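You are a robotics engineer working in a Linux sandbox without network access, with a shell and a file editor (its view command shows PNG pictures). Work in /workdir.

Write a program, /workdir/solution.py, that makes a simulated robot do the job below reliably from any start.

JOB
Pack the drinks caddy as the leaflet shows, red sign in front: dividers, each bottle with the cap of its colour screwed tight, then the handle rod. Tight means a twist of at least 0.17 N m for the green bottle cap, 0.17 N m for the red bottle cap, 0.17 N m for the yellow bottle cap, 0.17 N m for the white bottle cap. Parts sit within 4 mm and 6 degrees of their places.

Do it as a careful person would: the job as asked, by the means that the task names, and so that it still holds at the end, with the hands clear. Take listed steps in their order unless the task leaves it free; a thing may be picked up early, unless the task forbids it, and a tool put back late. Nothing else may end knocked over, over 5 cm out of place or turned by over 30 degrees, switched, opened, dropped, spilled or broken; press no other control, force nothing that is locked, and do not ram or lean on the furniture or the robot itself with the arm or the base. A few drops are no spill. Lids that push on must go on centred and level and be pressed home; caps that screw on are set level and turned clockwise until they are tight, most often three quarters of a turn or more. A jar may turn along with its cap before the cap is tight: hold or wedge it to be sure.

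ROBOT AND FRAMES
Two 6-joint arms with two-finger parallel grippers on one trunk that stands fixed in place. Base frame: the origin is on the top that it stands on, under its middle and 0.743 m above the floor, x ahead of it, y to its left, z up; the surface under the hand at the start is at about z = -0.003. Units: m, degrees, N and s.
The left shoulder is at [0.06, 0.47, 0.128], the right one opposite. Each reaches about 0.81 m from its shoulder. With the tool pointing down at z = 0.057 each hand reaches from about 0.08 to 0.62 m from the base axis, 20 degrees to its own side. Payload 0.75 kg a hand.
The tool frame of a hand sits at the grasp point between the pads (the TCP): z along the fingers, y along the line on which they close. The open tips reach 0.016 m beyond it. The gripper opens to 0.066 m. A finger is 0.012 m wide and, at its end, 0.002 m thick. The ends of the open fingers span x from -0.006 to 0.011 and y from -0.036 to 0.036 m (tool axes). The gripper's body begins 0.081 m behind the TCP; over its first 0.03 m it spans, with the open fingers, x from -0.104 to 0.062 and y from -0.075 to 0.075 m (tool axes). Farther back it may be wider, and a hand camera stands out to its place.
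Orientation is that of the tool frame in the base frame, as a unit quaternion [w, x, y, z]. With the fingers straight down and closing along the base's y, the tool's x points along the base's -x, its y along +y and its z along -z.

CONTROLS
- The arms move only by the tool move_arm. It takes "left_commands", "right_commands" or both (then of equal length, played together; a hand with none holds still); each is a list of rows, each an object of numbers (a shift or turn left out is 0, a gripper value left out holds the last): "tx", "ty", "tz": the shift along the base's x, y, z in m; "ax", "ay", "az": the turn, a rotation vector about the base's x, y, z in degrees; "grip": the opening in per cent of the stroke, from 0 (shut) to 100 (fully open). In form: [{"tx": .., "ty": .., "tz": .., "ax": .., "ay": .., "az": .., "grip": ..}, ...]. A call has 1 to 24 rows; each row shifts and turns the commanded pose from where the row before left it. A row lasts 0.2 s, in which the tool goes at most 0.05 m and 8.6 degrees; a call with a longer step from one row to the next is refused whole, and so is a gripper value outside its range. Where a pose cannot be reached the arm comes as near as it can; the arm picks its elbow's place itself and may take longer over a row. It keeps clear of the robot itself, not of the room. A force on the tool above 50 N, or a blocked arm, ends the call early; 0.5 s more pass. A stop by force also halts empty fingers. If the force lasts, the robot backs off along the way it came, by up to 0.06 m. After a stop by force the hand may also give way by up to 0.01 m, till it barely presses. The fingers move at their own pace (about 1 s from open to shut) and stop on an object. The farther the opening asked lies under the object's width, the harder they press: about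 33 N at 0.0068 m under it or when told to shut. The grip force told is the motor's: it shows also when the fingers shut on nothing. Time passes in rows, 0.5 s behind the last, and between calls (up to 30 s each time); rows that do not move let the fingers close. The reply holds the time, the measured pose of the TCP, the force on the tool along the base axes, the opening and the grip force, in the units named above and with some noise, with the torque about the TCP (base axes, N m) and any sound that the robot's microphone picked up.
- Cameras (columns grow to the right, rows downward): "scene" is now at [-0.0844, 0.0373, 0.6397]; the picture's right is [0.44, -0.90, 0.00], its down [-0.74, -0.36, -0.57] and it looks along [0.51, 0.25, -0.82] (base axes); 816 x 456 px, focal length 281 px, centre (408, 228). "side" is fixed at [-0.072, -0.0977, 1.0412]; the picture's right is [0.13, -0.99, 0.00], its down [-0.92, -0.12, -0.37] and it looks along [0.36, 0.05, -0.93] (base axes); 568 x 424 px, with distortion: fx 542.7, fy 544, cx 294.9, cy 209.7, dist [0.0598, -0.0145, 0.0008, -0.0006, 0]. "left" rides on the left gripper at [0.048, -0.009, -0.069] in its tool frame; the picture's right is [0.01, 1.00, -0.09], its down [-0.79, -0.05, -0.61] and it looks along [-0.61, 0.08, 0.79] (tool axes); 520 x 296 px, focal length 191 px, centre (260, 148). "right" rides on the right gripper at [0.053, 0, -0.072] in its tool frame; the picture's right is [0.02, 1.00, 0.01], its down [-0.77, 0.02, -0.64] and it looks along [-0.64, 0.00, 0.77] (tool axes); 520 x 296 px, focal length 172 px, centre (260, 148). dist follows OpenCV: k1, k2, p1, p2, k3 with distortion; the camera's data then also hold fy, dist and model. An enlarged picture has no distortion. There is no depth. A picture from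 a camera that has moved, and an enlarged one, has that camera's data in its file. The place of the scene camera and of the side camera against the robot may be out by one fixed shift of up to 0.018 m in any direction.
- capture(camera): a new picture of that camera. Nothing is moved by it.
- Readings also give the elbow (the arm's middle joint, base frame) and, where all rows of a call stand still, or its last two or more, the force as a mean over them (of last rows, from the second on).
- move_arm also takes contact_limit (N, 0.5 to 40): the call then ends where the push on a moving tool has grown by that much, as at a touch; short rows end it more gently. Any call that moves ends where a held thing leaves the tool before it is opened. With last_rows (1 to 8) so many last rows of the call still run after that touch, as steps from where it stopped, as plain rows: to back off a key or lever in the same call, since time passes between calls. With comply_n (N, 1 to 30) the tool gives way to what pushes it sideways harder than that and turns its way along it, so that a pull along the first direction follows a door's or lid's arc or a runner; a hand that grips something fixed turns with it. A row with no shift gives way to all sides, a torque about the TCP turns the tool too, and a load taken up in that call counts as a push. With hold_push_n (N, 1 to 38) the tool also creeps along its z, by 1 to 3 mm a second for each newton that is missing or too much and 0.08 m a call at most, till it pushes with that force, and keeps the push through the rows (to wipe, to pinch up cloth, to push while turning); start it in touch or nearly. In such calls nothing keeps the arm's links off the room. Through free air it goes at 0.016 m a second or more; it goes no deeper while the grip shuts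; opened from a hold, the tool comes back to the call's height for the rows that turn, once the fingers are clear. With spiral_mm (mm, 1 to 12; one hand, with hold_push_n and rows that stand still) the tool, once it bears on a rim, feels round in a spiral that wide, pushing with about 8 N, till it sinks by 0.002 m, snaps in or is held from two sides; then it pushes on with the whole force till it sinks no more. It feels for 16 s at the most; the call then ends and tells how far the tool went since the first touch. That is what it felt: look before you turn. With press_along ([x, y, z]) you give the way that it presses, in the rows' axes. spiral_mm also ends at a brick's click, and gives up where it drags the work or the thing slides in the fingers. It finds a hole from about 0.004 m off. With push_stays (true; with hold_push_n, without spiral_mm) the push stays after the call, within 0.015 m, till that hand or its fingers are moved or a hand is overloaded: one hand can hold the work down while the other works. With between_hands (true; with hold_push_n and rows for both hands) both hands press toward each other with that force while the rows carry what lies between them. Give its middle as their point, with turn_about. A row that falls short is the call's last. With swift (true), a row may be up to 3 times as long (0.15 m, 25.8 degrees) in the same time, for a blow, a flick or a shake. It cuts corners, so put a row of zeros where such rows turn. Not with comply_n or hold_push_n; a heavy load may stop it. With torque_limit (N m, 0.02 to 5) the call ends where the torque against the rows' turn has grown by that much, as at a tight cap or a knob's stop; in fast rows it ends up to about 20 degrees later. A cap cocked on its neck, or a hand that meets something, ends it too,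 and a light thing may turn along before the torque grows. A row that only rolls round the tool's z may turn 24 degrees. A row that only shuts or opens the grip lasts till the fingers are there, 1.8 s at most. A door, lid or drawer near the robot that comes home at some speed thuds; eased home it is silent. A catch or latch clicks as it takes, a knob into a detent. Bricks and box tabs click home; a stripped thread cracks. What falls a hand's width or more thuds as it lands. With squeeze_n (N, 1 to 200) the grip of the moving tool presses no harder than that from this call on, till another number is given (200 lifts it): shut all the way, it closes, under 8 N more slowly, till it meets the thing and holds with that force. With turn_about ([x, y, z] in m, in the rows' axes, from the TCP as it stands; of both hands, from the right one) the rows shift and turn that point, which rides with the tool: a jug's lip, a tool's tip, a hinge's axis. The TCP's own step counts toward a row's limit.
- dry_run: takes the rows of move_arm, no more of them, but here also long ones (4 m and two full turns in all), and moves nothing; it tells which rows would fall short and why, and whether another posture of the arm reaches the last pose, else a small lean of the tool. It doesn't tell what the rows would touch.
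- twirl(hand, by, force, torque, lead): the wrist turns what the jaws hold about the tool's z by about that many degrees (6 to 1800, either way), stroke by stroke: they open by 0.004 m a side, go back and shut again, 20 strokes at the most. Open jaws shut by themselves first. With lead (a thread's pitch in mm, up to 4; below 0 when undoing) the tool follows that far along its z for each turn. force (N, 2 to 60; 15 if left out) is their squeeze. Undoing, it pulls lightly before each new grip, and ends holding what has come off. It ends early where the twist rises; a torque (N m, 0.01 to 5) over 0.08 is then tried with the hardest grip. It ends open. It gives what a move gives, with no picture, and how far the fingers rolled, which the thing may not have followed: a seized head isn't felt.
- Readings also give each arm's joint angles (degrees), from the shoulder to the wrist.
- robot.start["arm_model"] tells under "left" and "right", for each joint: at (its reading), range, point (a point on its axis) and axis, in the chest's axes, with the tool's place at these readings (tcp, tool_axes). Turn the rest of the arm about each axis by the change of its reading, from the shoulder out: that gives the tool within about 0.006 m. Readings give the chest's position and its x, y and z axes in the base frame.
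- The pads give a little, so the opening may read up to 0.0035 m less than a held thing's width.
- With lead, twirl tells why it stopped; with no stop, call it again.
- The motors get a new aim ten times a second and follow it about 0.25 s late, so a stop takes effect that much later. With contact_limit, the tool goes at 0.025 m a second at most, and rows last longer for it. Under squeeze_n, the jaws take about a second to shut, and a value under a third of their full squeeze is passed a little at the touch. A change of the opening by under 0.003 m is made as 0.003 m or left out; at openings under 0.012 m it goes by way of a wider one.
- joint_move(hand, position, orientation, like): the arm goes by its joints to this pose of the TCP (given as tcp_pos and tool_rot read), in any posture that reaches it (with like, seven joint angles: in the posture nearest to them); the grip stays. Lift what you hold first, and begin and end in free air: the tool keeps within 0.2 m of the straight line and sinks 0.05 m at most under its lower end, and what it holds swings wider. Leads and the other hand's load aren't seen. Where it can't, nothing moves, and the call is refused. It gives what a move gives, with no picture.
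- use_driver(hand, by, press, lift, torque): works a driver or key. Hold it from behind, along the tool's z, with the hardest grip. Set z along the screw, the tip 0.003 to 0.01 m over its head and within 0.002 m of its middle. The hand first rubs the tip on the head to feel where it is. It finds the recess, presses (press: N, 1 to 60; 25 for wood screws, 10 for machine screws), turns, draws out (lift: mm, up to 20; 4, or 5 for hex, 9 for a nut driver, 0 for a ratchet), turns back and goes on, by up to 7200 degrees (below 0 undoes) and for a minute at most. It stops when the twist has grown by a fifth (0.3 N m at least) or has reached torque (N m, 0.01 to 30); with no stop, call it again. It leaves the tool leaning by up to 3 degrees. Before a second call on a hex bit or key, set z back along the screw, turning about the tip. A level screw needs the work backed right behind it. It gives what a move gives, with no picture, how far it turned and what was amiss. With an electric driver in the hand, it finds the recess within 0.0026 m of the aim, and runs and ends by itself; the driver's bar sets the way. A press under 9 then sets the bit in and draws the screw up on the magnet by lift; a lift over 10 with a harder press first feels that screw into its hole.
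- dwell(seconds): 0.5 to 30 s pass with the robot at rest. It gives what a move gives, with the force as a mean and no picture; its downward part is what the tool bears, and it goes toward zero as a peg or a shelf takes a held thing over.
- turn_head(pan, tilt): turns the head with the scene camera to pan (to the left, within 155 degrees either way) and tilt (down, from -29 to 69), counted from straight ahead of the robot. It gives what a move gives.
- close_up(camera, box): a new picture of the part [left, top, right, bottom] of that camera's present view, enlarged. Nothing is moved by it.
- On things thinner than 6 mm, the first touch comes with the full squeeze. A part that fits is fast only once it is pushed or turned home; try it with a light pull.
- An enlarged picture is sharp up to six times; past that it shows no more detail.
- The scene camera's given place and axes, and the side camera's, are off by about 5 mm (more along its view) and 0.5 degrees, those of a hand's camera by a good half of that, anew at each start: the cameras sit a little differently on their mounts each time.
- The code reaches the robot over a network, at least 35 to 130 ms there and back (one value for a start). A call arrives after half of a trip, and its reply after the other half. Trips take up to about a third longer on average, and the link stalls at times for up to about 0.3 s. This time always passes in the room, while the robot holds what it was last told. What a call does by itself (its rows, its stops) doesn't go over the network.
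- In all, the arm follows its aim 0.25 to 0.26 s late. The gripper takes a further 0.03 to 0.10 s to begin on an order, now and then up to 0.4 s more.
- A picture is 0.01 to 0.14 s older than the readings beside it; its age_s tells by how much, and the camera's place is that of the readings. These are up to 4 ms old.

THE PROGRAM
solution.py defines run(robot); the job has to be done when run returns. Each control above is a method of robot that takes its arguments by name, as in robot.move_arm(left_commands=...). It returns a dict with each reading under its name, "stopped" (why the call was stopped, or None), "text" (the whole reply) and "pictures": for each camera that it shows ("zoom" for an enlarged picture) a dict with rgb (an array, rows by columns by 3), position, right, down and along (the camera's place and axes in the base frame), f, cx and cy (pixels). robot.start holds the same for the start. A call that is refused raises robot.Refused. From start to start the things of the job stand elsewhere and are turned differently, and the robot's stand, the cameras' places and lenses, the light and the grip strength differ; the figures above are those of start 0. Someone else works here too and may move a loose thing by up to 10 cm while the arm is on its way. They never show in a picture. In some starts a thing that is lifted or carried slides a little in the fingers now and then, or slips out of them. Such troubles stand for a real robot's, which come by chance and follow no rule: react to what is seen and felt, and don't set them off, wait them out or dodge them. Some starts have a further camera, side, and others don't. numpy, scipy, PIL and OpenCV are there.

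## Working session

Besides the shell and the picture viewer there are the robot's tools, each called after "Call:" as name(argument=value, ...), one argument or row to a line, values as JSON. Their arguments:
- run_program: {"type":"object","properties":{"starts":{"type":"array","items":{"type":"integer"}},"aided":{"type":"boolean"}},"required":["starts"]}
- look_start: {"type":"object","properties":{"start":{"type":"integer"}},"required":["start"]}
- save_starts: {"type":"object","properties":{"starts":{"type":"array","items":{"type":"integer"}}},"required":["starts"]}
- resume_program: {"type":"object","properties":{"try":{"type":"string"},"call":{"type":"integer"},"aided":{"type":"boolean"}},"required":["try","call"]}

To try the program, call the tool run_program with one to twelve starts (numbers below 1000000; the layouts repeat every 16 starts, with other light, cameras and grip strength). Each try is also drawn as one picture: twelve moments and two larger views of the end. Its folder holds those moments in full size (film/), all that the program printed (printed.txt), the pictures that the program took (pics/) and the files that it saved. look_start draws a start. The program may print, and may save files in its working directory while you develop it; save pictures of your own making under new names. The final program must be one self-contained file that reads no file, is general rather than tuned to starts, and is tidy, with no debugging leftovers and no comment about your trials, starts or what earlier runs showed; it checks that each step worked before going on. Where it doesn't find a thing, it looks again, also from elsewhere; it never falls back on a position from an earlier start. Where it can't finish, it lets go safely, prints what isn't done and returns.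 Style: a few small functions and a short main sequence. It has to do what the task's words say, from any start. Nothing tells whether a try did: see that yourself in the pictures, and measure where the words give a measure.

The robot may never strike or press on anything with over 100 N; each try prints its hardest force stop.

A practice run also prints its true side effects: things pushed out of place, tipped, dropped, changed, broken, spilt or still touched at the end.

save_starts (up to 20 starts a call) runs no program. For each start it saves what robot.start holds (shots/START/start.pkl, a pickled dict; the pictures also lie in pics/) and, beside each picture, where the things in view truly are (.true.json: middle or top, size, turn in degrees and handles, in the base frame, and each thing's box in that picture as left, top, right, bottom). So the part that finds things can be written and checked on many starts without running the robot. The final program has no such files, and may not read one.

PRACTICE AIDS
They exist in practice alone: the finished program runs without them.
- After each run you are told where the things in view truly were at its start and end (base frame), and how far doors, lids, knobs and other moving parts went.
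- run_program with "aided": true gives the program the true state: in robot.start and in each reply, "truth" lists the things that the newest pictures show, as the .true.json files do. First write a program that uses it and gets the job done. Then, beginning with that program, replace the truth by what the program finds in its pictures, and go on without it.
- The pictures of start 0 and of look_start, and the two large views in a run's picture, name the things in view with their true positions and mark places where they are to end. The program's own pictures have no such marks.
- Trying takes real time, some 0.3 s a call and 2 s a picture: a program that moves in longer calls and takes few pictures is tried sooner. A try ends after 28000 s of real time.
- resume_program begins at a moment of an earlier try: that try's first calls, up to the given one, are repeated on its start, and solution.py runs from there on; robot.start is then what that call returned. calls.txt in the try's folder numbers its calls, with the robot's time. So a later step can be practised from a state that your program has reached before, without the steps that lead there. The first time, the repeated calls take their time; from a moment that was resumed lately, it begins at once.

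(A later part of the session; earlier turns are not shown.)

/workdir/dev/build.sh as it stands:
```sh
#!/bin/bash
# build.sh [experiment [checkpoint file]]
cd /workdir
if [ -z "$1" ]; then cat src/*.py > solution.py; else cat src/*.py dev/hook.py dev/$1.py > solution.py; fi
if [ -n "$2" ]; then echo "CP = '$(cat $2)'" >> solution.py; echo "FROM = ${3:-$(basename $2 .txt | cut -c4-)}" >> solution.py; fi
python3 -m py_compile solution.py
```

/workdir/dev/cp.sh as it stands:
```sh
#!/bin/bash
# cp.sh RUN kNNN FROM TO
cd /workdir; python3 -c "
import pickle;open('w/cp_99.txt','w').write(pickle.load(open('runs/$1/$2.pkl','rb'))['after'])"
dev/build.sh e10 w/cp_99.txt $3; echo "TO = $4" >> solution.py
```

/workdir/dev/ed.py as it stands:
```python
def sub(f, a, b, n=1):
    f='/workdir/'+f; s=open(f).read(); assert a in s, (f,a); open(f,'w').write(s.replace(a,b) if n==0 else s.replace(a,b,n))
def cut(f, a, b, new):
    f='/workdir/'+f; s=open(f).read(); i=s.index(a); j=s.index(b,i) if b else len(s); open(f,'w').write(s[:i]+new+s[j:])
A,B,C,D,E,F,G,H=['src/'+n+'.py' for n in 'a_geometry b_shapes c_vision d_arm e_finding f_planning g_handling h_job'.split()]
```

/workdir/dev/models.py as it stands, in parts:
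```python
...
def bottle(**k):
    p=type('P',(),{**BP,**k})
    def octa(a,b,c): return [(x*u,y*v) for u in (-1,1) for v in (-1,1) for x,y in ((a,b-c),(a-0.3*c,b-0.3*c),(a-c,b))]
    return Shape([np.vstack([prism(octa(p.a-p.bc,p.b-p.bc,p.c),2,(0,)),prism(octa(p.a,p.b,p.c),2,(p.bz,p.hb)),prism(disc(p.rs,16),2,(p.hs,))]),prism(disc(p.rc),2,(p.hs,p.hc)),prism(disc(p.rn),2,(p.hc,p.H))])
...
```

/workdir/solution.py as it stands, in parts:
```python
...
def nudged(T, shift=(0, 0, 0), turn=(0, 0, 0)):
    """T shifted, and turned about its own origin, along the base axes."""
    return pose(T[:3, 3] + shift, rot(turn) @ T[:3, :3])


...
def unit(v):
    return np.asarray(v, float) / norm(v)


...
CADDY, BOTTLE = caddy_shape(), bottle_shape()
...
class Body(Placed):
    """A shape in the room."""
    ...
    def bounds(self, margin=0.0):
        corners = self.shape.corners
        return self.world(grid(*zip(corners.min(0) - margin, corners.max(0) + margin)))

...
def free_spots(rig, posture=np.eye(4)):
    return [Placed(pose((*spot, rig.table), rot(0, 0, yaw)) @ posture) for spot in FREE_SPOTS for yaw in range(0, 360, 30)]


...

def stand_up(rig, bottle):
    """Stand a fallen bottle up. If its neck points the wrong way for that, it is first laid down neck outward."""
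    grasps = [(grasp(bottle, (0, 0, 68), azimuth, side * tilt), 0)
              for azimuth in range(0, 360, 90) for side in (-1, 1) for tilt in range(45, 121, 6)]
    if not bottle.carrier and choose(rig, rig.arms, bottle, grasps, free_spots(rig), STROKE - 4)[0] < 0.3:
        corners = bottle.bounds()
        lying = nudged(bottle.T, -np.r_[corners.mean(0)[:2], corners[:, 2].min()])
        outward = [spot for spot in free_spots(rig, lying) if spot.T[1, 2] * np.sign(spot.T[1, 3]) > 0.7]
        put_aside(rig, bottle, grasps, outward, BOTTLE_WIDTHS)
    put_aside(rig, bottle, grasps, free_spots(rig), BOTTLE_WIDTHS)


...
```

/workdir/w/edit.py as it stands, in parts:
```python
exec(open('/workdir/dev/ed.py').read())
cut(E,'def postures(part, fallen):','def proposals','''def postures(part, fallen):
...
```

```bash
cd /workdir && cat src/c_vision.py src/d_arm.py
```

```text
# ---------------------------------------------------------------- fitting shapes to pictures

def camera_pose(picture):
    U, _, Vt = np.linalg.svd(np.c_[picture["right"], picture["down"], picture["along"]])
    return pose(picture["position"], U @ Vt)


class View(Placed):
    """A picture at the pose of its camera, and the hands that block its sight."""

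    def __init__(self, picture, camera, hands=()):
        super().__init__(np.eye(4), camera)
        self.f, self.centre = picture["f"], np.array([picture["cx"], picture["cy"]]) - 0.5
        self.rgb = np.asarray(picture["rgb"], np.uint8)
        self.size = np.array(self.rgb.shape[1::-1])
        self.log = np.log(cv2.GaussianBlur(self.rgb.astype(np.float32), (0, 0), 0.7) + 25)
        self.hands, self.distances, self.maps, self.margin = hands, None, {}, 0.7

    def project(self, points):
        x = apply(inv(self.T), points)
        return self.centre + self.f * x[..., :2] / np.maximum(x[..., 2:], MM)

    def pixels(self, points, motions):
        """Columns and rows of the points after each of many motions (4 x 4)."""
        x = np.float32((inv(self.T) @ motions)[:, :3]) @ np.float32(np.c_[points, np.ones(len(points))].T)
        return np.float32(self.f) * x[:, :2] / np.maximum(x[:, 2:], MM) + np.float32(self.centre)[:, None]

    def sample(self, maps, layers, points, motions):
        """For each motion, the mean over the points of what their layers of the maps hold."""
        u, v = np.int32(self.pixels(points, motions) + 0.5).swapaxes(0, 1)
        inside = (u >= 0) & (u < self.size[0]) & (v >= 0) & (v < self.size[1])
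        return (maps[layers, v * inside, u * inside] * inside).sum(1) / max(len(points), 1)

    def visible(self, X, bodies, border=3):
        """Indices of the points of the first body that are not hidden, and lie so many pixels inside the picture."""
        eye, uv = self.T[:3, 3], self.project(X)
        index = np.flatnonzero(((X - eye) @ self.T[:3, 2] > 0.02) & (uv > border).all(1) & (uv < self.size - 1 - border).all(1))
        for other in [*self.hands, *bodies]:
            box = self.project(other.bounds(5))
            if len(index) and (box.min(0) < uv[index].max(0)).all() and (box.max(0) > uv[index].min(0)).all():
                margin = -0.15 if other is bodies[0] else self.margin if other in bodies or self.rides(other.carrier) else 5
                index = index[~other.shape.hides(other.local(eye), other.local(X[index]), margin)]
        return index

    def edges(self, body, others=(), border=3):
        """Indices of the body's edge samples that can be seen."""
        index = body.shape.outline(body.local(self.T[:3, 3]))
        return index[self.visible(body.world(body.shape.points[index]), list(dict.fromkeys([body, *others])), border)]

    def tints(self):
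        """Log red/green and green/blue of each pixel, against the picture's grey."""
        return -np.diff(self.log - np.median(self.log[::4, ::4], axis=(0, 1)), axis=2)

    def tint(self, X, bodies):
        """The tint of the more colourful half of the points in sight; with none in sight, one that no part has."""
        u, v = np.int32(self.project(X[self.visible(X, bodies)]) + 0.5).T
        tints = self.tints()[v, u]
        strength = norm(tints, axis=1)
        return np.median(tints[strength >= np.median(strength)], axis=0) if len(u) else -np.ones(2)

    def trace(self, body, index):
        """Place, pixel, image direction and weight (by image length) of edge samples."""
        shape = body.shape
        X = body.world(shape.points[index])
        uv = self.project(X)
        way = (self.project(body.world(shape.points[index] + 0.01 * shape.tangents[index])) - uv) * 100
        size = norm(way, axis=1) + 1e-9
        return X, uv, way / size[:, None], np.minimum(size * shape.lengths[index], 6) / 6

    def nearest_edges(self, uv, way, sigma):
        """The offset across each sample to the likeliest picture edge, and a weight from 0 to 1."""
        steps = span(int(2.5 * sigma + 3), 1)
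        lines = uv[:, None] + steps[:, None] * (way[:, ::-1] * (-1, 1))[:, None]
        profile = np.mean([cv2.remap(self.log, (lines + a * way[:, None]).astype(np.float32), None,
                                     cv2.INTER_LINEAR, borderMode=cv2.BORDER_REPLICATE)
                           for a in (-1.5, 0, 1.5)], axis=0)
        slope = norm(profile[:, 2:] - profile[:, :-2], axis=2)
        a, b, c = slope[:, :-2], slope[:, 1:-1], slope[:, 2:]
        peak = (b > a) & (b >= c)
        offset = peak * (steps[2:-2] + 0.5 * (c - a) / np.maximum(2 * b - a - c, 1e-6))
        weight = peak * b ** 2 / (b ** 2 + 0.1 ** 2) * (0.5 + 0.5 * b / (slope.max(1, keepdims=True) + 1e-6))
        weight = weight * np.exp(-0.5 * (offset / sigma) ** 2)
        best = np.arange(len(uv)), weight.argmax(1)
        return offset[best], weight[best]

    def closeness(self, tolerance):
        """For each of 8 edge directions, a map of how near such an edge is, less the local mean."""
        if self.distances is None:
            smooth = cv2.GaussianBlur(self.log, (0, 0), 0.8)
            gx, gy = (cv2.Sobel(smooth, cv2.CV_32F, *d) for d in ((1, 0), (0, 1)))
            strongest = (gx ** 2 + gy ** 2).argmax(2)[..., None]
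            gx, gy = (np.take_along_axis(g, strongest, 2)[..., 0] for g in (gx, gy))
            edges = cv2.Canny(np.int16(gx * 500), np.int16(gy * 500), 45, 100, L2gradient=True) > 0
            angle = np.degrees(np.arctan2(gy, gx)) + 90
            self.distances = [cv2.distanceTransform(np.uint8(~edges | (abs(wrap(angle - 22.5 * k, 180)) > 20)),
                                                    cv2.DIST_L2, 3) for k in range(8)]
        if tolerance not in self.maps:
            maps = [np.exp(-0.5 * np.minimum(d / tolerance, 9) ** 2) for d in self.distances]
            self.maps[tolerance] = np.array([m - 0.7 * cv2.blur(m, (8 * tolerance + 1,) * 2) for m in maps])
        return self.maps[tolerance]


def fit(views, bodies, free, others=(), sigmas=(3, 2, 1.3, 1), scale_sd=0.0, moved=()):
    """Move the free things till the bodies' edges lie on those in the pictures.

    free maps each thing to six standard deviations (mm, degrees) of its pose; moved tells by how many it has left that already.
    Returns the share of the visible edges that the pictures show, of each body with its riders and of "all".
    """
    things = list(free)
    sd = np.r_[np.ravel([free[t] for t in things]), scale_sd]
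    moved = np.pad(moved, (0, len(sd) - len(moved)))
    for sigma in sigmas:
        seen = [(v, b, v.edges(b, [*bodies, *others])) for v in views for b in bodies]
        for _ in range(2):
            A, y, tally = np.eye(len(sd)), -moved, {b: np.zeros(2) for b in bodies}
            for view, body, index in (s for s in seen if len(s[2])):
                X, uv, way, length = view.trace(body, index)
                offset, weight = view.nearest_edges(uv, way, sigma)
                tally[body] += weight @ length, length.sum()
                across, T = way[:, ::-1] * (-1, 1), view.T
                g = np.c_[across * view.f, -((uv - view.centre) * across).sum(1)] @ T[:3, :3].T
                g /= ((X - T[:3, 3]) @ T[:3, 2])[:, None]
                J = np.zeros((len(X), len(sd)))
                J[:, -1] = (g * (X - body.T[:3, 3])).sum(1)
                for k, thing in enumerate(things):
                    if body.rides(thing) != view.rides(thing):
                        F = thing.frame()
                        R = F[:3, :3] * (1 if body.rides(thing) else -1)
                        J[:, 6 * k:6 * k + 6] = np.c_[g @ R * MM, np.radians(np.cross(X - F[:3, 3], g)) @ R]
                J, weight = J * sd, weight * length / (2 * sigma ** 2)
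                A, y = A + J.T @ (J * weight[:, None]), y + J.T @ (weight * offset)
            step = np.linalg.solve(A, y)
            moved += step
            for thing, change in zip(things, (sd * step)[:-1].reshape(-1, 1, 6)):
                thing.T = motions_of(thing, change)[0] @ thing.T
            for body in bodies:
                body.scale *= 1 + scale_sd * step[-1]
    sums = {key: sum(tally[b] for b in bodies if key == "all" or b.rides(key)) for key in [*bodies, "all"]}
    return {key: found / (total + 3) for key, (found, total) in sums.items()}


def resolve(views, body, others, aliases):
    """Of the poses in which a body looks much the same, take one that clearly has more edges seen and fewer missed."""
    def tally(T):
        body.T, found, total = T, 0, 1
        fit(views, [body], {body: [1, 1, 1, 0.1, 0.1, 5]}, others, (1.5,))
        for view in views:
            _, uv, way, length = view.trace(body, view.edges(body, others))
            if len(uv):
                found, total = found + length @ view.nearest_edges(uv, way, 1)[1], total + length.sum()
        return found, total, body.T

    if aliases and not body.fallen():
        start = body.T
        found, total, _ = tally(start)
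        gains = [(min(f - found / total * t, f - found - 0.35 * (t - total)), T)
                 for f, t, T in (tally(start @ alias) for alias in aliases)]
        body.T = max([(1.2, start), *gains], key=lambda gain: gain[0])[1]


class Outline:
    """A sample of the edges that a view shows of some bodies, to try many small motions on."""

    def __init__(self, view, bodies, others=(), count=160, border=3):
        traces = [view.trace(b, view.edges(b, [*bodies, *others], border)) for b in bodies]
        X, _, way, length = (np.concatenate(column) for column in zip(*traces))
        direction = np.round(np.degrees(np.arctan2(way[:, 1], way[:, 0])) / 22.5).astype(int) % 8
        weight = length / np.sqrt(np.bincount(direction, length)[direction] + 3)
        pick = np.searchsorted(np.cumsum(weight), np.linspace(0.001, 0.999, count * (len(X) > 8)) * weight.sum())
        self.view, self.points, self.direction = view, X[pick], direction[pick]

    def scores(self, motions, maps):
        return self.view.sample(maps, self.direction, self.points, motions)


def motions_of(thing, changes):
    """The motions (4 x 4) that shift a thing and turn it about its origin by rows of mm and degrees."""
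    origin, axes = thing.frame()[:3, 3], thing.frame()[:3, :3]
    motions = np.tile(np.eye(4), (len(changes), 1, 1))
    motions[:, :3, :3] = Rotation.from_rotvec(changes[:, 3:] @ axes.T, degrees=True).as_matrix()
    motions[:, :3, 3] = origin - motions[:, :3, :3] @ origin + changes[:, :3] @ axes.T * MM
    return motions


def peaks(scores, places, apart, count):
    """Indices of the best scores whose places lie apart from each other."""
    scores, found = np.array(scores, float), []
    while len(found) < count and np.isfinite(scores).any():
        found.append(scores.argmax())
        scores[norm(places - places[found[-1]], axis=1) < apart] = -np.inf
    return found


def search(thing, sd, views, bodies, others=()):
    """Move one thing to where the pictures agree best, within a few standard deviations (mm, degrees). Returns how many."""
    outlines = [o for view in views for o in [Outline(view, bodies, others)] if o.points.size]
    random, steps = np.random.default_rng(0), np.zeros((1, 6))

    def motions(steps):
        return inv(motions_of(thing, steps * sd)) if views[0].rides(thing) else motions_of(thing, steps * sd)

    spreads = [norm(o.view.pixels(o.points, motions(random.normal(size=(50, 6)))).std(0), axis=0).mean() for o in outlines]
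    for width, count, keep in ((1.3, 5000, 8), (0.4, 500, 5), (0.15, 500, 1)) if outlines else ():
        steps = (steps[:, None] + width * random.normal(size=(count, 6))).reshape(-1, 6)
        scores = np.mean([o.scores(motions(steps), o.view.closeness(int(np.clip(spread * width ** 0.6 / 7, 2, 12))))
                          for o, spread in zip(outlines, spreads)], axis=0)
        places = np.hstack([o.view.pixels(o.points[::20], motions(steps)).reshape(len(steps), -1) for o in outlines])
        steps = steps[peaks(scores - 0.002 * (steps ** 2).sum(1), places, 0.8 * norm(spreads), keep)]
    thing.T = motions_of(thing, steps * sd)[0] @ thing.T
    return steps[0]


def match(thing, sd, views, bodies, others, widths=(0, 1, 1.7, 3)):
    """Fit one thing, searching ever more widely till the pictures show most of the bodies' edges. Returns that share.

    A fit counts less the farther it lies from the expected pose.
    """
    start, frame, results = thing.T, thing.frame(), []
    for width in widths:
        thing.T = start
        moved = search(thing, width * np.array(sd), views, bodies, others) if width else ()
        share = fit(views, bodies, {thing: max(width, 1) * np.array(sd)}, others, moved=moved)["all"]
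        change = inv(frame) @ thing.T @ inv(start) @ frame
        surprise = norm(np.r_[change[:3, 3] / MM, rotvec(change)] / np.maximum(sd, 0.1))
        results.append((share - min(0.002 * surprise ** 2, 0.1), share, thing.T))
        if results[-1][0] > 0.58:
            break
    _, share, thing.T = max(results, key=lambda result: result[0])
    return share


# ---------------------------------------------------------------- the robot

DOWN = np.diag([-1.0, 1.0, -1.0])
STILL = (0, 0, 0)
STROKE = 66.0
PINCH = np.array([3.5, 0, 9]) * MM
UPPER_ARM, FOREARM, HAND = 0.306, 0.3, 0.2
HAND_CORNERS = np.vstack([grid((-33, 24), (-75, 0, 75), (-81,)), (62, 0, -65), (-108, 0, -111)]) * MM
BASE_REACH = (0.1, 0.08, 0.03)


class Arm(Placed):
    """One arm. Its pose is the true one: the reading plus the error that the cameras last showed."""

    def __init__(self, rig, name):
        self.rig, self.name, self.side, self.carrier = rig, name, 1 if name == "left" else -1, None
        self.shoulder = np.add(rig.state["arm_model"][name]["point"][1], rig.state["chest position"])
        self.error, self.seen, self.drag, self.failures = np.zeros((2, 3)), None, [1.5] * 3, []
        self.load, self.origin, self.bracing = None, None, False
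        self.update()
        self.camera = Placed(inv(self.read) @ camera_pose(rig.state["pictures"][name]), self)

    def reading(self, name):
        return np.array(self.rig.state[f"{self.name}_{name}"])

    def update(self):
        position, quaternion, width = map(self.reading, ("tcp_pos", "tool_rot", "grip_width"))
        self.read = pose(position, Rotation.from_quat(np.roll(quaternion, -1)).as_matrix())
        self.seat, self.opening = nudged(self.read, *self.error), width / MM

    @Placed.T.setter
    def T(self, T):
        self.seat, self.error = T, np.array(gap(self.read, T))

    def hinge(self, rider):
        return self.T @ pose(PINCH)

    def hand(self):
        return Body(self.name, hand_shape(round(self.opening)), carrier=self)

    def wide_open(self):
        return self.opening > STROKE - 3

    def doubt(self):
        """Standard deviations of its pose (mm, degrees): they grow with the way since the last look."""
        if self.seen is None:
            return np.array([8, 8, 8, 3, 3, 4.5])
        shift, turn = gap(self.seen, self.read)
        way = 20 * norm(shift) + 0.04 * norm(turn)
        return np.array([1, 1, 1, 0.33, 0.33, 0.33]) * (min(1 + way, 4) if way > 0.04 or not self.wide_open() else 0.1)

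    def pivot(self):
        """The frame that is steered: at the tip of the load, or else the tool's."""
        return pose(apply(inv(self.T), self.load.world(self.load.shape.tip))) if self.load else np.eye(4)

    def expected(self, T):
        """The reading at a true pose. The present error counts less the farther off that is."""
        return nudged(T, *-self.error * max(0, 1 - norm(T[:3, 3] - self.T[:3, 3]) / 0.3))

    def joints(self, T):
        """Stretch (0 to 1), then forearm roll, wrist pitch and wrist roll in degrees, for a tool pose."""
        T = self.expected(T)
        wrist = T[:3, 3] - HAND * T[:3, 2] - self.shoulder
        reach = norm(wrist)
        across = unit([-wrist[1], wrist[0], 0])
        bend = np.arccos(np.clip((FOREARM ** 2 + reach ** 2 - UPPER_ARM ** 2) / (2 * FOREARM * reach), -1, 1))
        forearm, z = rot(np.degrees(bend) * across) @ unit(wrist), T[:3, 2]
        bent = z * np.copysign(1, self.reading("joint angles")[5])
        x = np.cross(unit(np.cross(forearm, bent)), z)
        angles = (np.arctan2(bent @ across, bent @ np.cross(across, forearm)), np.arccos(forearm @ z),
                  np.arctan2(np.cross(x, T[:3, 0]) @ z, x @ T[:3, 0]))
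        return reach / (UPPER_ARM + FOREARM), *np.degrees(angles)

    def slack(self, T):
        """How far a pose is inside the arm's range: below 0 out of reach, 1 or more at ease."""
        stretch, twist, pitch, roll = self.joints(T)
        T = self.expected(T)
        x, y, _ = along(T, -HAND)[:3, 3]
        from_base = (apply(T, HAND_CORNERS) - self.shoulder) * (1, -self.side, 1) - BASE_REACH
        return min((0.985 - stretch) / 0.06, (stretch - 0.25) / 0.1, (100 - abs(twist)) / 40,
                   (120 - pitch) / 10, (pitch - 15) / 20, (168 - abs(roll)) / 20,
                   (np.hypot(x, max(y * self.side, 0)) - 0.065) / 0.045, from_base.max(1).min() / 0.025)

    def line(self, start, goal, step):
        """Poses along a straight line. They turn about the vertical, the way round that the wrist allows."""
        roll = self.joints(goal)[3] - self.joints(start)[3] if norm(gap(start, goal)[1]) > 20 else 0
        start, goal = start @ self.pivot(), goal @ self.pivot()
        *_, z, w = Rotation.from_matrix((goal @ inv(start))[:3, :3]).as_quat()
        yaw = wrap(2 * np.degrees(np.arctan2(z, w)) + roll) - roll
        shift, tilt = gap(start, nudged(goal, turn=(0, 0, -yaw)))
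        n = int(max(norm(shift) / step, (norm(tilt) + abs(yaw)) / 8)) + 1
        return [nudged(nudged(start, t * shift, t * tilt), turn=(0, 0, t * yaw)) @ inv(self.pivot())
                for t in np.arange(n + 1) / n]

    def send(self, rows):
        """Play rows of (shift, turn) or (shift, turn, opening in mm)."""
        rows = [dict(zip(("tx", "ty", "tz", "ax", "ay", "az", "grip"),
                         map(float, [*row[0], *row[1], *(min(100, 100 * g / STROKE) for g in row[2:])])))
                for row in rows]
        for k in range(0, len(rows), 24):
            self.rig.call("move_arm", **{f"{self.name}_commands": rows[k:k + 24]})

    def move(self, goal, step=0.03):
        poses = [nudged(T, *-self.error) for T in self.line(self.T, goal, step)]
        self.send([gap(a, b) for a, b in zip(poses, poses[1:])])

    def reach(self, goal, step=0.03):
        """Move, and make up for it if the soft joints fall well short."""
        self.move(goal, step)
        if norm(self.miss(goal)[0]) > 8:
            self.move(goal, 0.01)

    def swing(self, goal, pitch):
        """Go by the joints, to the posture whose wrist is bent by about that much."""
        T = nudged(goal, *-self.error)
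        self.rig.call("joint_move", hand=self.name, position=T[:3, 3].tolist(),
                      orientation=np.roll(Rotation.from_matrix(T[:3, :3]).as_quat(), 1).tolist(),
                      like=[*self.reading("joint angles")[:4].tolist(), 0, pitch, 0])
        self.seen = None

    def miss(self, goal):
        """The shift in mm and the turn that the pivot still has to make to a goal."""
        shift, turn = gap(self.T @ self.pivot(), goal @ self.pivot())
        return shift / MM, turn

    def shift(self, shift, turn):
        """Shift the pivot by so many mm, and turn the tool about it."""
        self.move(nudged(self.T @ self.pivot(), shift * MM, capped(turn, 12)) @ inv(self.pivot()), 0.005)

    def settle(self, goal, within):
        """Creep to within so many mm and degrees of a pose. The joints stick and slip, so that widens with each step."""
        farthest = norm(self.miss(goal)[0]) + 4
        for n in range(16):
            shift, turn = self.miss(goal)
            if max(norm(shift * (1, 1, 0.6)), norm(turn)) < within + 0.08 * n or norm(shift) > farthest:
                break
            self.shift(capped(0.6 * shift, 3), 0.6 * turn)

    def feed(self, goal, way=(0, 0, -1), step=4.0, limit=4.0):
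        """Go to a goal along a way in short steps that mend the sideways error. False if something blocks it."""
        if self.slack(goal) < -0.08 * min(1 + self.rig.retries, 5):
            raise Trouble(f"the {self.name} arm does not reach that far")
        way, aheads = np.array(way), []
        while len(aheads) < 7 or aheads[-7] - aheads[-1] > 1.5:
            shift, turn = self.miss(goal)
            ahead = shift @ way
            aheads.append(ahead)
            if ahead < 1 and norm(turn) < 3:
                break
            self.shift(capped(0.8 * (shift - ahead * way), 6) + min(step, ahead + 1.5) * (ahead >= 1) * way, 0.8 * turn)
            push = -self.reading("ft_force") @ way
            if push > max(np.median(self.drag[-15:]), 1) + limit:
                return False
            if way[2] < -0.5 and ahead - self.miss(goal)[0] @ way > step / 2:
                self.drag.append(push)
        return aheads[-1] < 1

    def roll(self, angle):
        """Turn the wrist clockwise. Returns the twist against that, in N m."""
        rows, z = int(abs(angle) / 21) + 1, self.read[:3, 2]
        self.send([(STILL, angle / rows * z)] * rows)
        return -z @ self.reading("moment")

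    def grip(self, opening):
        self.send([(STILL, STILL, opening)])


class Rig:
    """The robot: its last readings, its two arms and its cameras."""

    def __init__(self, robot):
        self.robot, self.state = robot, dict(robot.start)
        self.left, self.right = self.arms = [Arm(self, name) for name in ("left", "right")]
        self.head = Placed(camera_pose(self.state["pictures"]["scene"]))
        self.parts = {name: Body(name, shape) for kind, shape in KINDS.items() for name in TINTS if name.endswith(kind)}
        self.caddy, self.rod, self.clarity, self.table = self.parts["caddy"], self.parts["rod"], 0.62, 0.0
        self.back, self.behind, self.retries = ZONE[0][1], False, 0

    def known(self):
        return [part for part in self.parts.values() if part.known]

    def packed(self):
        return [part for part in self.known() if part.rides(self.caddy)]

    def call(self, control, **arguments):
        reply = getattr(self.robot, control)(**arguments)
        self.state.update({key: value for key, value in reply.items() if key != "pictures"})
        for arm in self.arms:
            arm.update()
        if reply["stopped"]:
            raise Trouble(reply["stopped"])
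        return reply

    def aim_head(self, pan, tilt):
        self.call("turn_head", pan=pan, tilt=tilt)
        self.head.T = camera_pose(self.call("capture", camera="scene")["pictures"]["scene"])

    def view(self, points, arm=None):
        """A picture from an arm's camera or from the head, enlarged to the given points."""
        name, camera = (arm.name, arm.camera) if arm else ("scene", self.head)
        whole = View(self.state["pictures"][name], camera)
        uv = np.clip(whole.project(points), 0, whole.size)
        half = np.clip(max(np.ptp(uv, axis=0) / whole.size) / 2, 1 / 12, 1 / 2) * whole.size
        middle = np.clip((uv.min(0) + uv.max(0)) / 2, half, whole.size - half)
        box = [int(v) for v in (*(middle - half), *(middle + half))]
        picture = self.call("close_up", camera=name, box=box)["pictures"]["zoom"]
        return View(picture, camera, [a.hand() for a in self.arms])

    def calibrate(self, arm):
        """Find where the hand camera truly sits, from the open fingertips in its picture."""
        tips = Body("fingertips", fingertip_shape(arm.opening), carrier=arm)
        view = self.view(tips.bounds(8), arm)
        view.hands, sd = [], [4, 4, 4, 0.05, 0.05, 0.05]
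        search(arm.camera, sd, [view], [tips])
        return fit([view], [tips], {arm.camera: sd})[tips]
```

```bash
cd /workdir && dev/build.sh && wc -l solution.py && grep -n "print(\|open(\|pickle\|truth\|imwrite\|TODO" solution.py; python3 -m pyflakes solution.py 2>&1 | head; (OMP_NUM_THREADS=1 python3 dev/mock.py 2 > w/mock1.txt 2>&1 & OMP_NUM_THREADS=1 python3 dev/mock.py 9 > w/mock13.txt 2>&1; wait); tail -n 3 w/mock1.txt; tail -n 3 w/mock13.txt; ls runs | tail -n 3
```

```text
1782 solution.py
577:    def wide_open(self):
586:        return np.array([1, 1, 1, 0.33, 0.33, 0.33]) * (min(1 + way, 4) if way > 0.04 or not self.wide_open() else 0.1)
1055:    arms = [other for other in rig.arms if witness and other is not arm and other.wide_open()] + [arm]
1119:    if not arm.wide_open() and not arm.load:
1739:        elif not arm.wide_open():
1757:            print(f"Trouble: {trouble}.")
1767:            elif not arm.wide_open():
1781:        print(f"Stopped: {trouble}. Not done:", ", ".join(f"{step.__name__.replace('_', ' ')} ({name})" for step, name in steps))
python3.13: No module named pyflakes
2 calls 1083 3 12 13 13 11 13 9 29 31 24 17 17 {('right', None, 'yellow cap'): (3.0, 679)} []
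9 calls 1118 3 13 13 9 15 9 9 29 31 18 17 17 {('right', None, 'yellow cap'): (2.7, 721), ('right', None, 'white cap'): (2.6, 799)} []
056_start128
056_start129
057_start118
```

```bash
cd /workdir && python3 - <<'E'
exec(open('/workdir/dev/ed.py').read())
sub(H, '''        corners = bottle.bounds()
        lying = nudged(bottle.T, -np.r_[corners.mean(0)[:2], corners[:, 2].min()])
        outward = [spot for spot in free_spots(rig, lying) if''', '''        outward = [spot for spot in free_spots(rig, laid_flat(bottle)) if''')
sub(H, '''def stand_up(rig, bottle):''', '''def laid_flat(bottle):
    """The pose of a fallen bottle, which may lean, once it lies level on the origin."""
    neck = bottle.T[:3, 2]
    T = nudged(bottle.T, turn=np.degrees(np.arcsin(neck[2])) * unit(np.cross((0, 0, 1), neck)))
    corners = Body("", BOTTLE, T, bottle.scale).bounds()
    return nudged(T, -np.r_[corners.mean(0)[:2], corners[:, 2].min()])


def stand_up(rig, bottle):''')
E
dev/cp.sh 055_start118 k108 6 7 && grep -n -A12 "^def laid_flat" solution.py | head -30
```

```text
1494:def laid_flat(bottle):
1495-    """The pose of a fallen bottle, which may lean, once it lies level on the origin."""
1496-    neck = bottle.T[:3, 2]
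1497-    T = nudged(bottle.T, turn=np.degrees(np.arcsin(neck[2])) * unit(np.cross((0, 0, 1), neck)))
1498-    corners = Body("", BOTTLE, T, bottle.scale).bounds()
1499-    return nudged(T, -np.r_[corners.mean(0)[:2], corners[:, 2].min()])
1500-
1501-
1502-def stand_up(rig, bottle):
1503-    """Stand a fallen bottle up. If its neck points the wrong way for that, it is first laid down neck outward."""
1504-    grasps = [(grasp(bottle, (0, 0, 68), azimuth, side * tilt), 0)
1505-              for azimuth in range(0, 360, 90) for side in (-1, 1) for tilt in range(45, 121, 6)]
1506-    if not bottle.carrier and choose(rig, rig.arms, bottle, grasps, free_spots(rig), STROKE - 4)[0] < 0.3:
```

Call:
resume_program(
  try="055_start118",
  call=481,
)

```text
start 118: the program ran to its end; ended at 881 s after 182 calls; force stops 0; side effects: none; picture: runs/058_start118/film.png
truly, at the start (base frame, m): drinks caddy middle [0.229, -0.027, 0.093], turned 142.0 degrees; long pale divider middle [0.324, 0.283, 0.038], turned 40.0 degrees; short dark divider middle [0.31, 0.208, 0.038], turned 179.0 degrees; cane juice bottle middle [0.417, -0.087, 0.062], turned 93.0 degrees; rose drink bottle middle [0.487, 0.006, 0.062], turned -83.0 degrees; turmeric drink bottle middle [0.429, -0.008, 0.062], turned 89.0 degrees; coconut milk bottle middle [0.484, -0.078, 0.062], turned -154.0 degrees; handle rod middle [0.311, 0.351, 0.022], turned 179.0 degrees; green bottle cap middle [0.216, 0.149, 0.013], turned -88.0 degrees; red bottle cap middle [0.27, 0.148, 0.013], turned 130.0 degrees; yellow bottle cap middle [0.394, 0.112, 0.013], turned 39.0 degrees; white bottle cap middle [0.341, 0.147, 0.013], turned -55.0 degrees; bottle tray middle [0.455, -0.045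, 0.001], turned -87.0 degrees; divider board middle [0.31, 0.244, 0.007], turned -1.0 degrees; leaflet middle [0.663, -0.128, 0.13], turned -86.0 degrees; packed snack box middle [0.639, 0.24, 0.218], turned -87.0 degrees
truly, at the end (base frame, m): drinks caddy middle [0.187, -0.035, 0.093], turned -93.0 degrees; long pale divider middle [0.187, -0.035, 0.035], turned 87.0 degrees; short dark divider middle [0.187, -0.036, 0.035], turned 177.0 degrees; cane juice bottle middle [0.163, -0.002, 0.064], turned 87.0 degrees; rose drink bottle middle [0.16, -0.069, 0.064], turned -93.0 degrees; turmeric drink bottle middle [0.215, -0.009, 0.064], turned 87.0 degrees; coconut milk bottle middle [0.211, -0.066, 0.064], turned 87.0 degrees; handle rod middle [0.312, 0.352, 0.022], turned 179.0 degrees; green bottle cap middle [0.216, 0.15, 0.013], turned -88.0 degrees; red bottle cap middle [0.27, 0.15, 0.013], turned 129.0 degrees; yellow bottle cap middle [0.393, 0.113, 0.013], turned 39.0 degrees; white bottle cap middle [0.34, 0.148, 0.013], turned -55.0 degrees; divider board middle [0.31, 0.245, 0.007], turned -1.0 degrees; packed snack box middle [0.639, 0.24, 0.218], turned -87.0 degrees; packed snack box middle [0.649, 0.238, 0.166], turned -90.0 degrees; packed snack box middle [0.601, 0.342, 0.02], turned -109.0 degrees
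```

```bash
cd /workdir; grep -v "^locate\|^choose" runs/058_start118/log.txt | sed -n '5,80p' | awk '{ if (length($0)>190) print substr($0,1,80) " … " substr($0,length($0)-100); else print }'
```

```text
Trouble: cannot find: white bottle.
#500 v11 caddy [186.81 -39.52  -2.24] -89.7 moved [ 0.   -0.03  0.07] [-0.01 -0.01  0.01] None
#505 v14 look right white bottle 0.79  corr [-3.27 -0.33 -0.09] [-0.02  0.7  -0.43] 1s
#507 v15 look right white bottle 0.76  corr [-0.75 -0.59 -0.39] [-0.05  0.05 -0.09] 1s
   #512 feed True 7.7,6.1,-20.9 F5.6 | 6.2,2.6,-17.8 F2.7 | 4.1,3.2,-9.4 F4.3 | 3.1,3.1,-3.8 F4.8 | -0.5,0.3,1.5 F5.5 turn [ 0.03 -0.12 -0.09]
grip 37.9
   #528 feed False -0.7,-0.5,-44.7 F-2.5 | -1.5,0.5,-44.4 F-1.4 | 0.3,0.4,-41.4  … 30.7 F0.2 | 0.8,0.4,-25.6 F-0.6 | -0.3,-1.2,-22.7 F0.6 | 0.4,-0.8,-19.4 F5.7 turn [-0.22  0.01 -0.12]
#536 v16 look right white bottle 0.75  corr [ 0.7  -0.5   2.21] [-0.25 -0.1  -0.22] 1s
#538 v17 look right white bottle 0.74  corr [-0.56 -0.54  0.52] [ 0.32  0.06 -0.07] 1s
   #544 feed True -0.1,10.0,-23.7 F-0.4 | 0.9,7.5,-20.3 F2.4 | 1.2,5.7,-14.5 F3.0 | 2.5,5.1,-6.3 F2.4 | 2.3,1.8,-1.3 F2.1 | 0.2,-0.5,1.0 F3.3 turn [ 0.24  0.17 -0.05]
grip 37.7
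   #550 STOP
Trouble: stopped in row 7 (right hand): the held thing left the tool; the commanded pose is now the measured one.
#558 v18 caddy [182.16 -34.07  -2.15] -93.0 moved [-4.65  5.45  0.09] [ 0.01 -0.01 -3.31] None
#562 v21 look right white bottle 0.58  corr [2.93 5.02 1.48] [-0.22 -0.52  0.6 ] 1s
#564 v22 look right white bottle 0.55  corr [ 0.39  0.07 -0.74] [ 0.   -0.03 -0.03] 1s
   #570 feed True -13.0,11.8,-24.2 F1.8 | -10.0,9.4,-19.6 F2.5 | -6.9,6.7,-14.5 F1.9 | -4.4,4.1,-10.1 F2.7 | -2.2,2.9,-5.0 F3.3 | 0.4,0.6,-0.0 F3.2 turn [-0.05 -0.06  0.22]
grip 46.9
   #582 feed False -0.5,1.1,-42.4 F-1.4 | -0.1,0.1,-38.2 F-0.4 | 0.5,-1.9,-35.1  …  F-1.4 | -0.2,-1.6,-27.5 F0.5 | -0.2,-1.2,-24.6 F4.6 | -0.2,-1.9,-24.2 F11.8 turn [ 0.47  0.04 -0.97]
#592 v23 look right white bottle 0.58  corr [-0.96 -0.89 -3.33] [-0.75 -0.07  0.  ] 1s
#594 v24 look right white bottle 0.63  corr [-0.6  -1.68 -0.05] [ 0.55 -0.69 -0.05] 1s
   #600 feed True 0.2,7.5,-27.4 F1.4 | 0.9,5.4,-21.6 F3.3 | 0.9,4.2,-16.4 F2.6 | 1.7,3.0,-10.5 F2.6 | 0.2,1.4,-4.6 F2.8 | -0.0,-0.6,1.1 F2.5 turn [ 0.01 -0.06 -0.01]
grip 24.9
#608 v26 look right caddy 0.62 load 0.54 est [ 50.62  74.14 169.5   -0.98] corr [ 1.45 -0.94  2.23] [-0.4   0.06  0.2 ] 2s
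   #612 feed True -15.6,7.0,-2.2 F0.3 | -10.1,3.7,0.2 F-0.6 | -3.9,0.4,1.2 F-0.8 | 1.1,-1.8,1.4 F-0.1 turn [ 0.05 -0.09 -0.09]
#614 v28 look right caddy 0.64 load 0.61 est [ 38.17  49.51 166.31  -1.02] corr [ 0.55 -0.73 -0.47] [ 0.02  0.38 -0.14] 2s
   #618 feed True -13.2,5.4,3.3 F-0.9 | -4.7,2.1,2.7 F0.1 | -0.6,1.3,2.6 F0.3 | 2.0,0.5,2.5 F0.4 turn [ 0.41  0.01 -0.02]
#620 v30 look right caddy 0.64 load 0.61 est [ 31.89  24.42 166.1    0.44] corr [-0.91 -0.44 -0.96] [ 0.13 -0.26 -0.28] 2s
   #624 feed True 3.1,-1.8,-10.8 F1.1 | 0.7,0.4,-5.5 F1.3 | 0.3,-0.2,-5.3 F0.2 | 0.6,0.1,0.5 F1.2 turn [-0.03 -0.2   0.06]
#626 v32 look right caddy 0.65 load 0.59 est [ 31.06  26.43 152.44   0.36] corr [ 0.23  0.08 -0.09] [ 0.09 -0.06  0.08] 2s
   #628 feed True -1.1,0.5,-4.8 F0.2 | -1.1,0.7,-0.8 F0.5 turn [ 0.04  0.09 -0.15]
#630 v34 look right caddy 0.65 load 0.54 est [ 31.66  27.76 144.06   0.56] corr [ 0.11 -0.06 -0.54] [-0.01  0.21 -0.04] 2s
   #634 feed True -1.2,0.7,-13.7 F0.4 | -0.7,0.0,-6.7 F-0.3 | -0.5,0.3,-3.6 F-0.1 | -0.6,0.2,0.6 F0.4 turn [-0.14  0.21  0.01]
#636 v36 look right caddy 0.66 load 0.57 est [ 31.49  27.21 128.36   0.36] corr [0.12 0.03 0.01] [-0.18  0.1  -0.03] 2s
   #648 feed True 2.2,-0.5,-51.0 F-0.6 | 2.2,-0.3,-45.9 F-0.8 | 0.8,-0.7,-41.2 F … .2,-14.3 F0.3 | -0.7,-0.9,-10.2 F0.1 | 1.3,0.5,-2.3 F-0.4 | 0.9,0.1,0.5 F2.0 turn [ 0.09 -0.24 -0.36]
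#650 v38 look right caddy 0.65 load 0.49 est [30.93 24.8  70.94 -0.5 ] corr [-0.19 -0.01  0.83] [ 0.04 -0.1  -0.17] 2s
#656 v40 look right white bottle 0.54  corr [ 0.26  0.78 -1.  ] [-0.13 -0.02  0.31] 2s
DONE est [29.38 25.63 71.52  0.03] 375s
CHECKPOINT 7 656 time 870.2
```

```bash
cd /workdir && dev/build.sh && rm -rf w/src_059 && cp -r src w/src_059 && cp solution.py w/final_059.py && OMP_NUM_THREADS=1 python3 dev/mock.py 5 | tail -n 1 && tail -n 14 solution.py
```

```text
5 calls 1077 3 11 12 13 11 9 9 28 25 18 16 15 {('left', None, 'green bottle'): (3.5, 646), ('left', None, 'yellow bottle'): (3.2, 646), ('right', None, 'yellow cap'): (2.0, 682), ('right', None, 'white cap'): (3.3, 755), ('right', None, 'red cap'): (2.6, 919)} []
            park(rig, arm)


def run(robot):
    rig, steps = Rig(robot), list(STEPS)
    try:
        prepare(rig)
        while steps:
            step, name = steps[0]
            attempt(rig, step, rig.parts[name])
            del steps[0]
    except (Trouble, robot.Refused) as trouble:
        print(f"Stopped: {trouble}. Not done:", ", ".join(f"{step.__name__.replace('_', ' ')} ({name})" for step, name in steps))
    clear_hands(rig)
```

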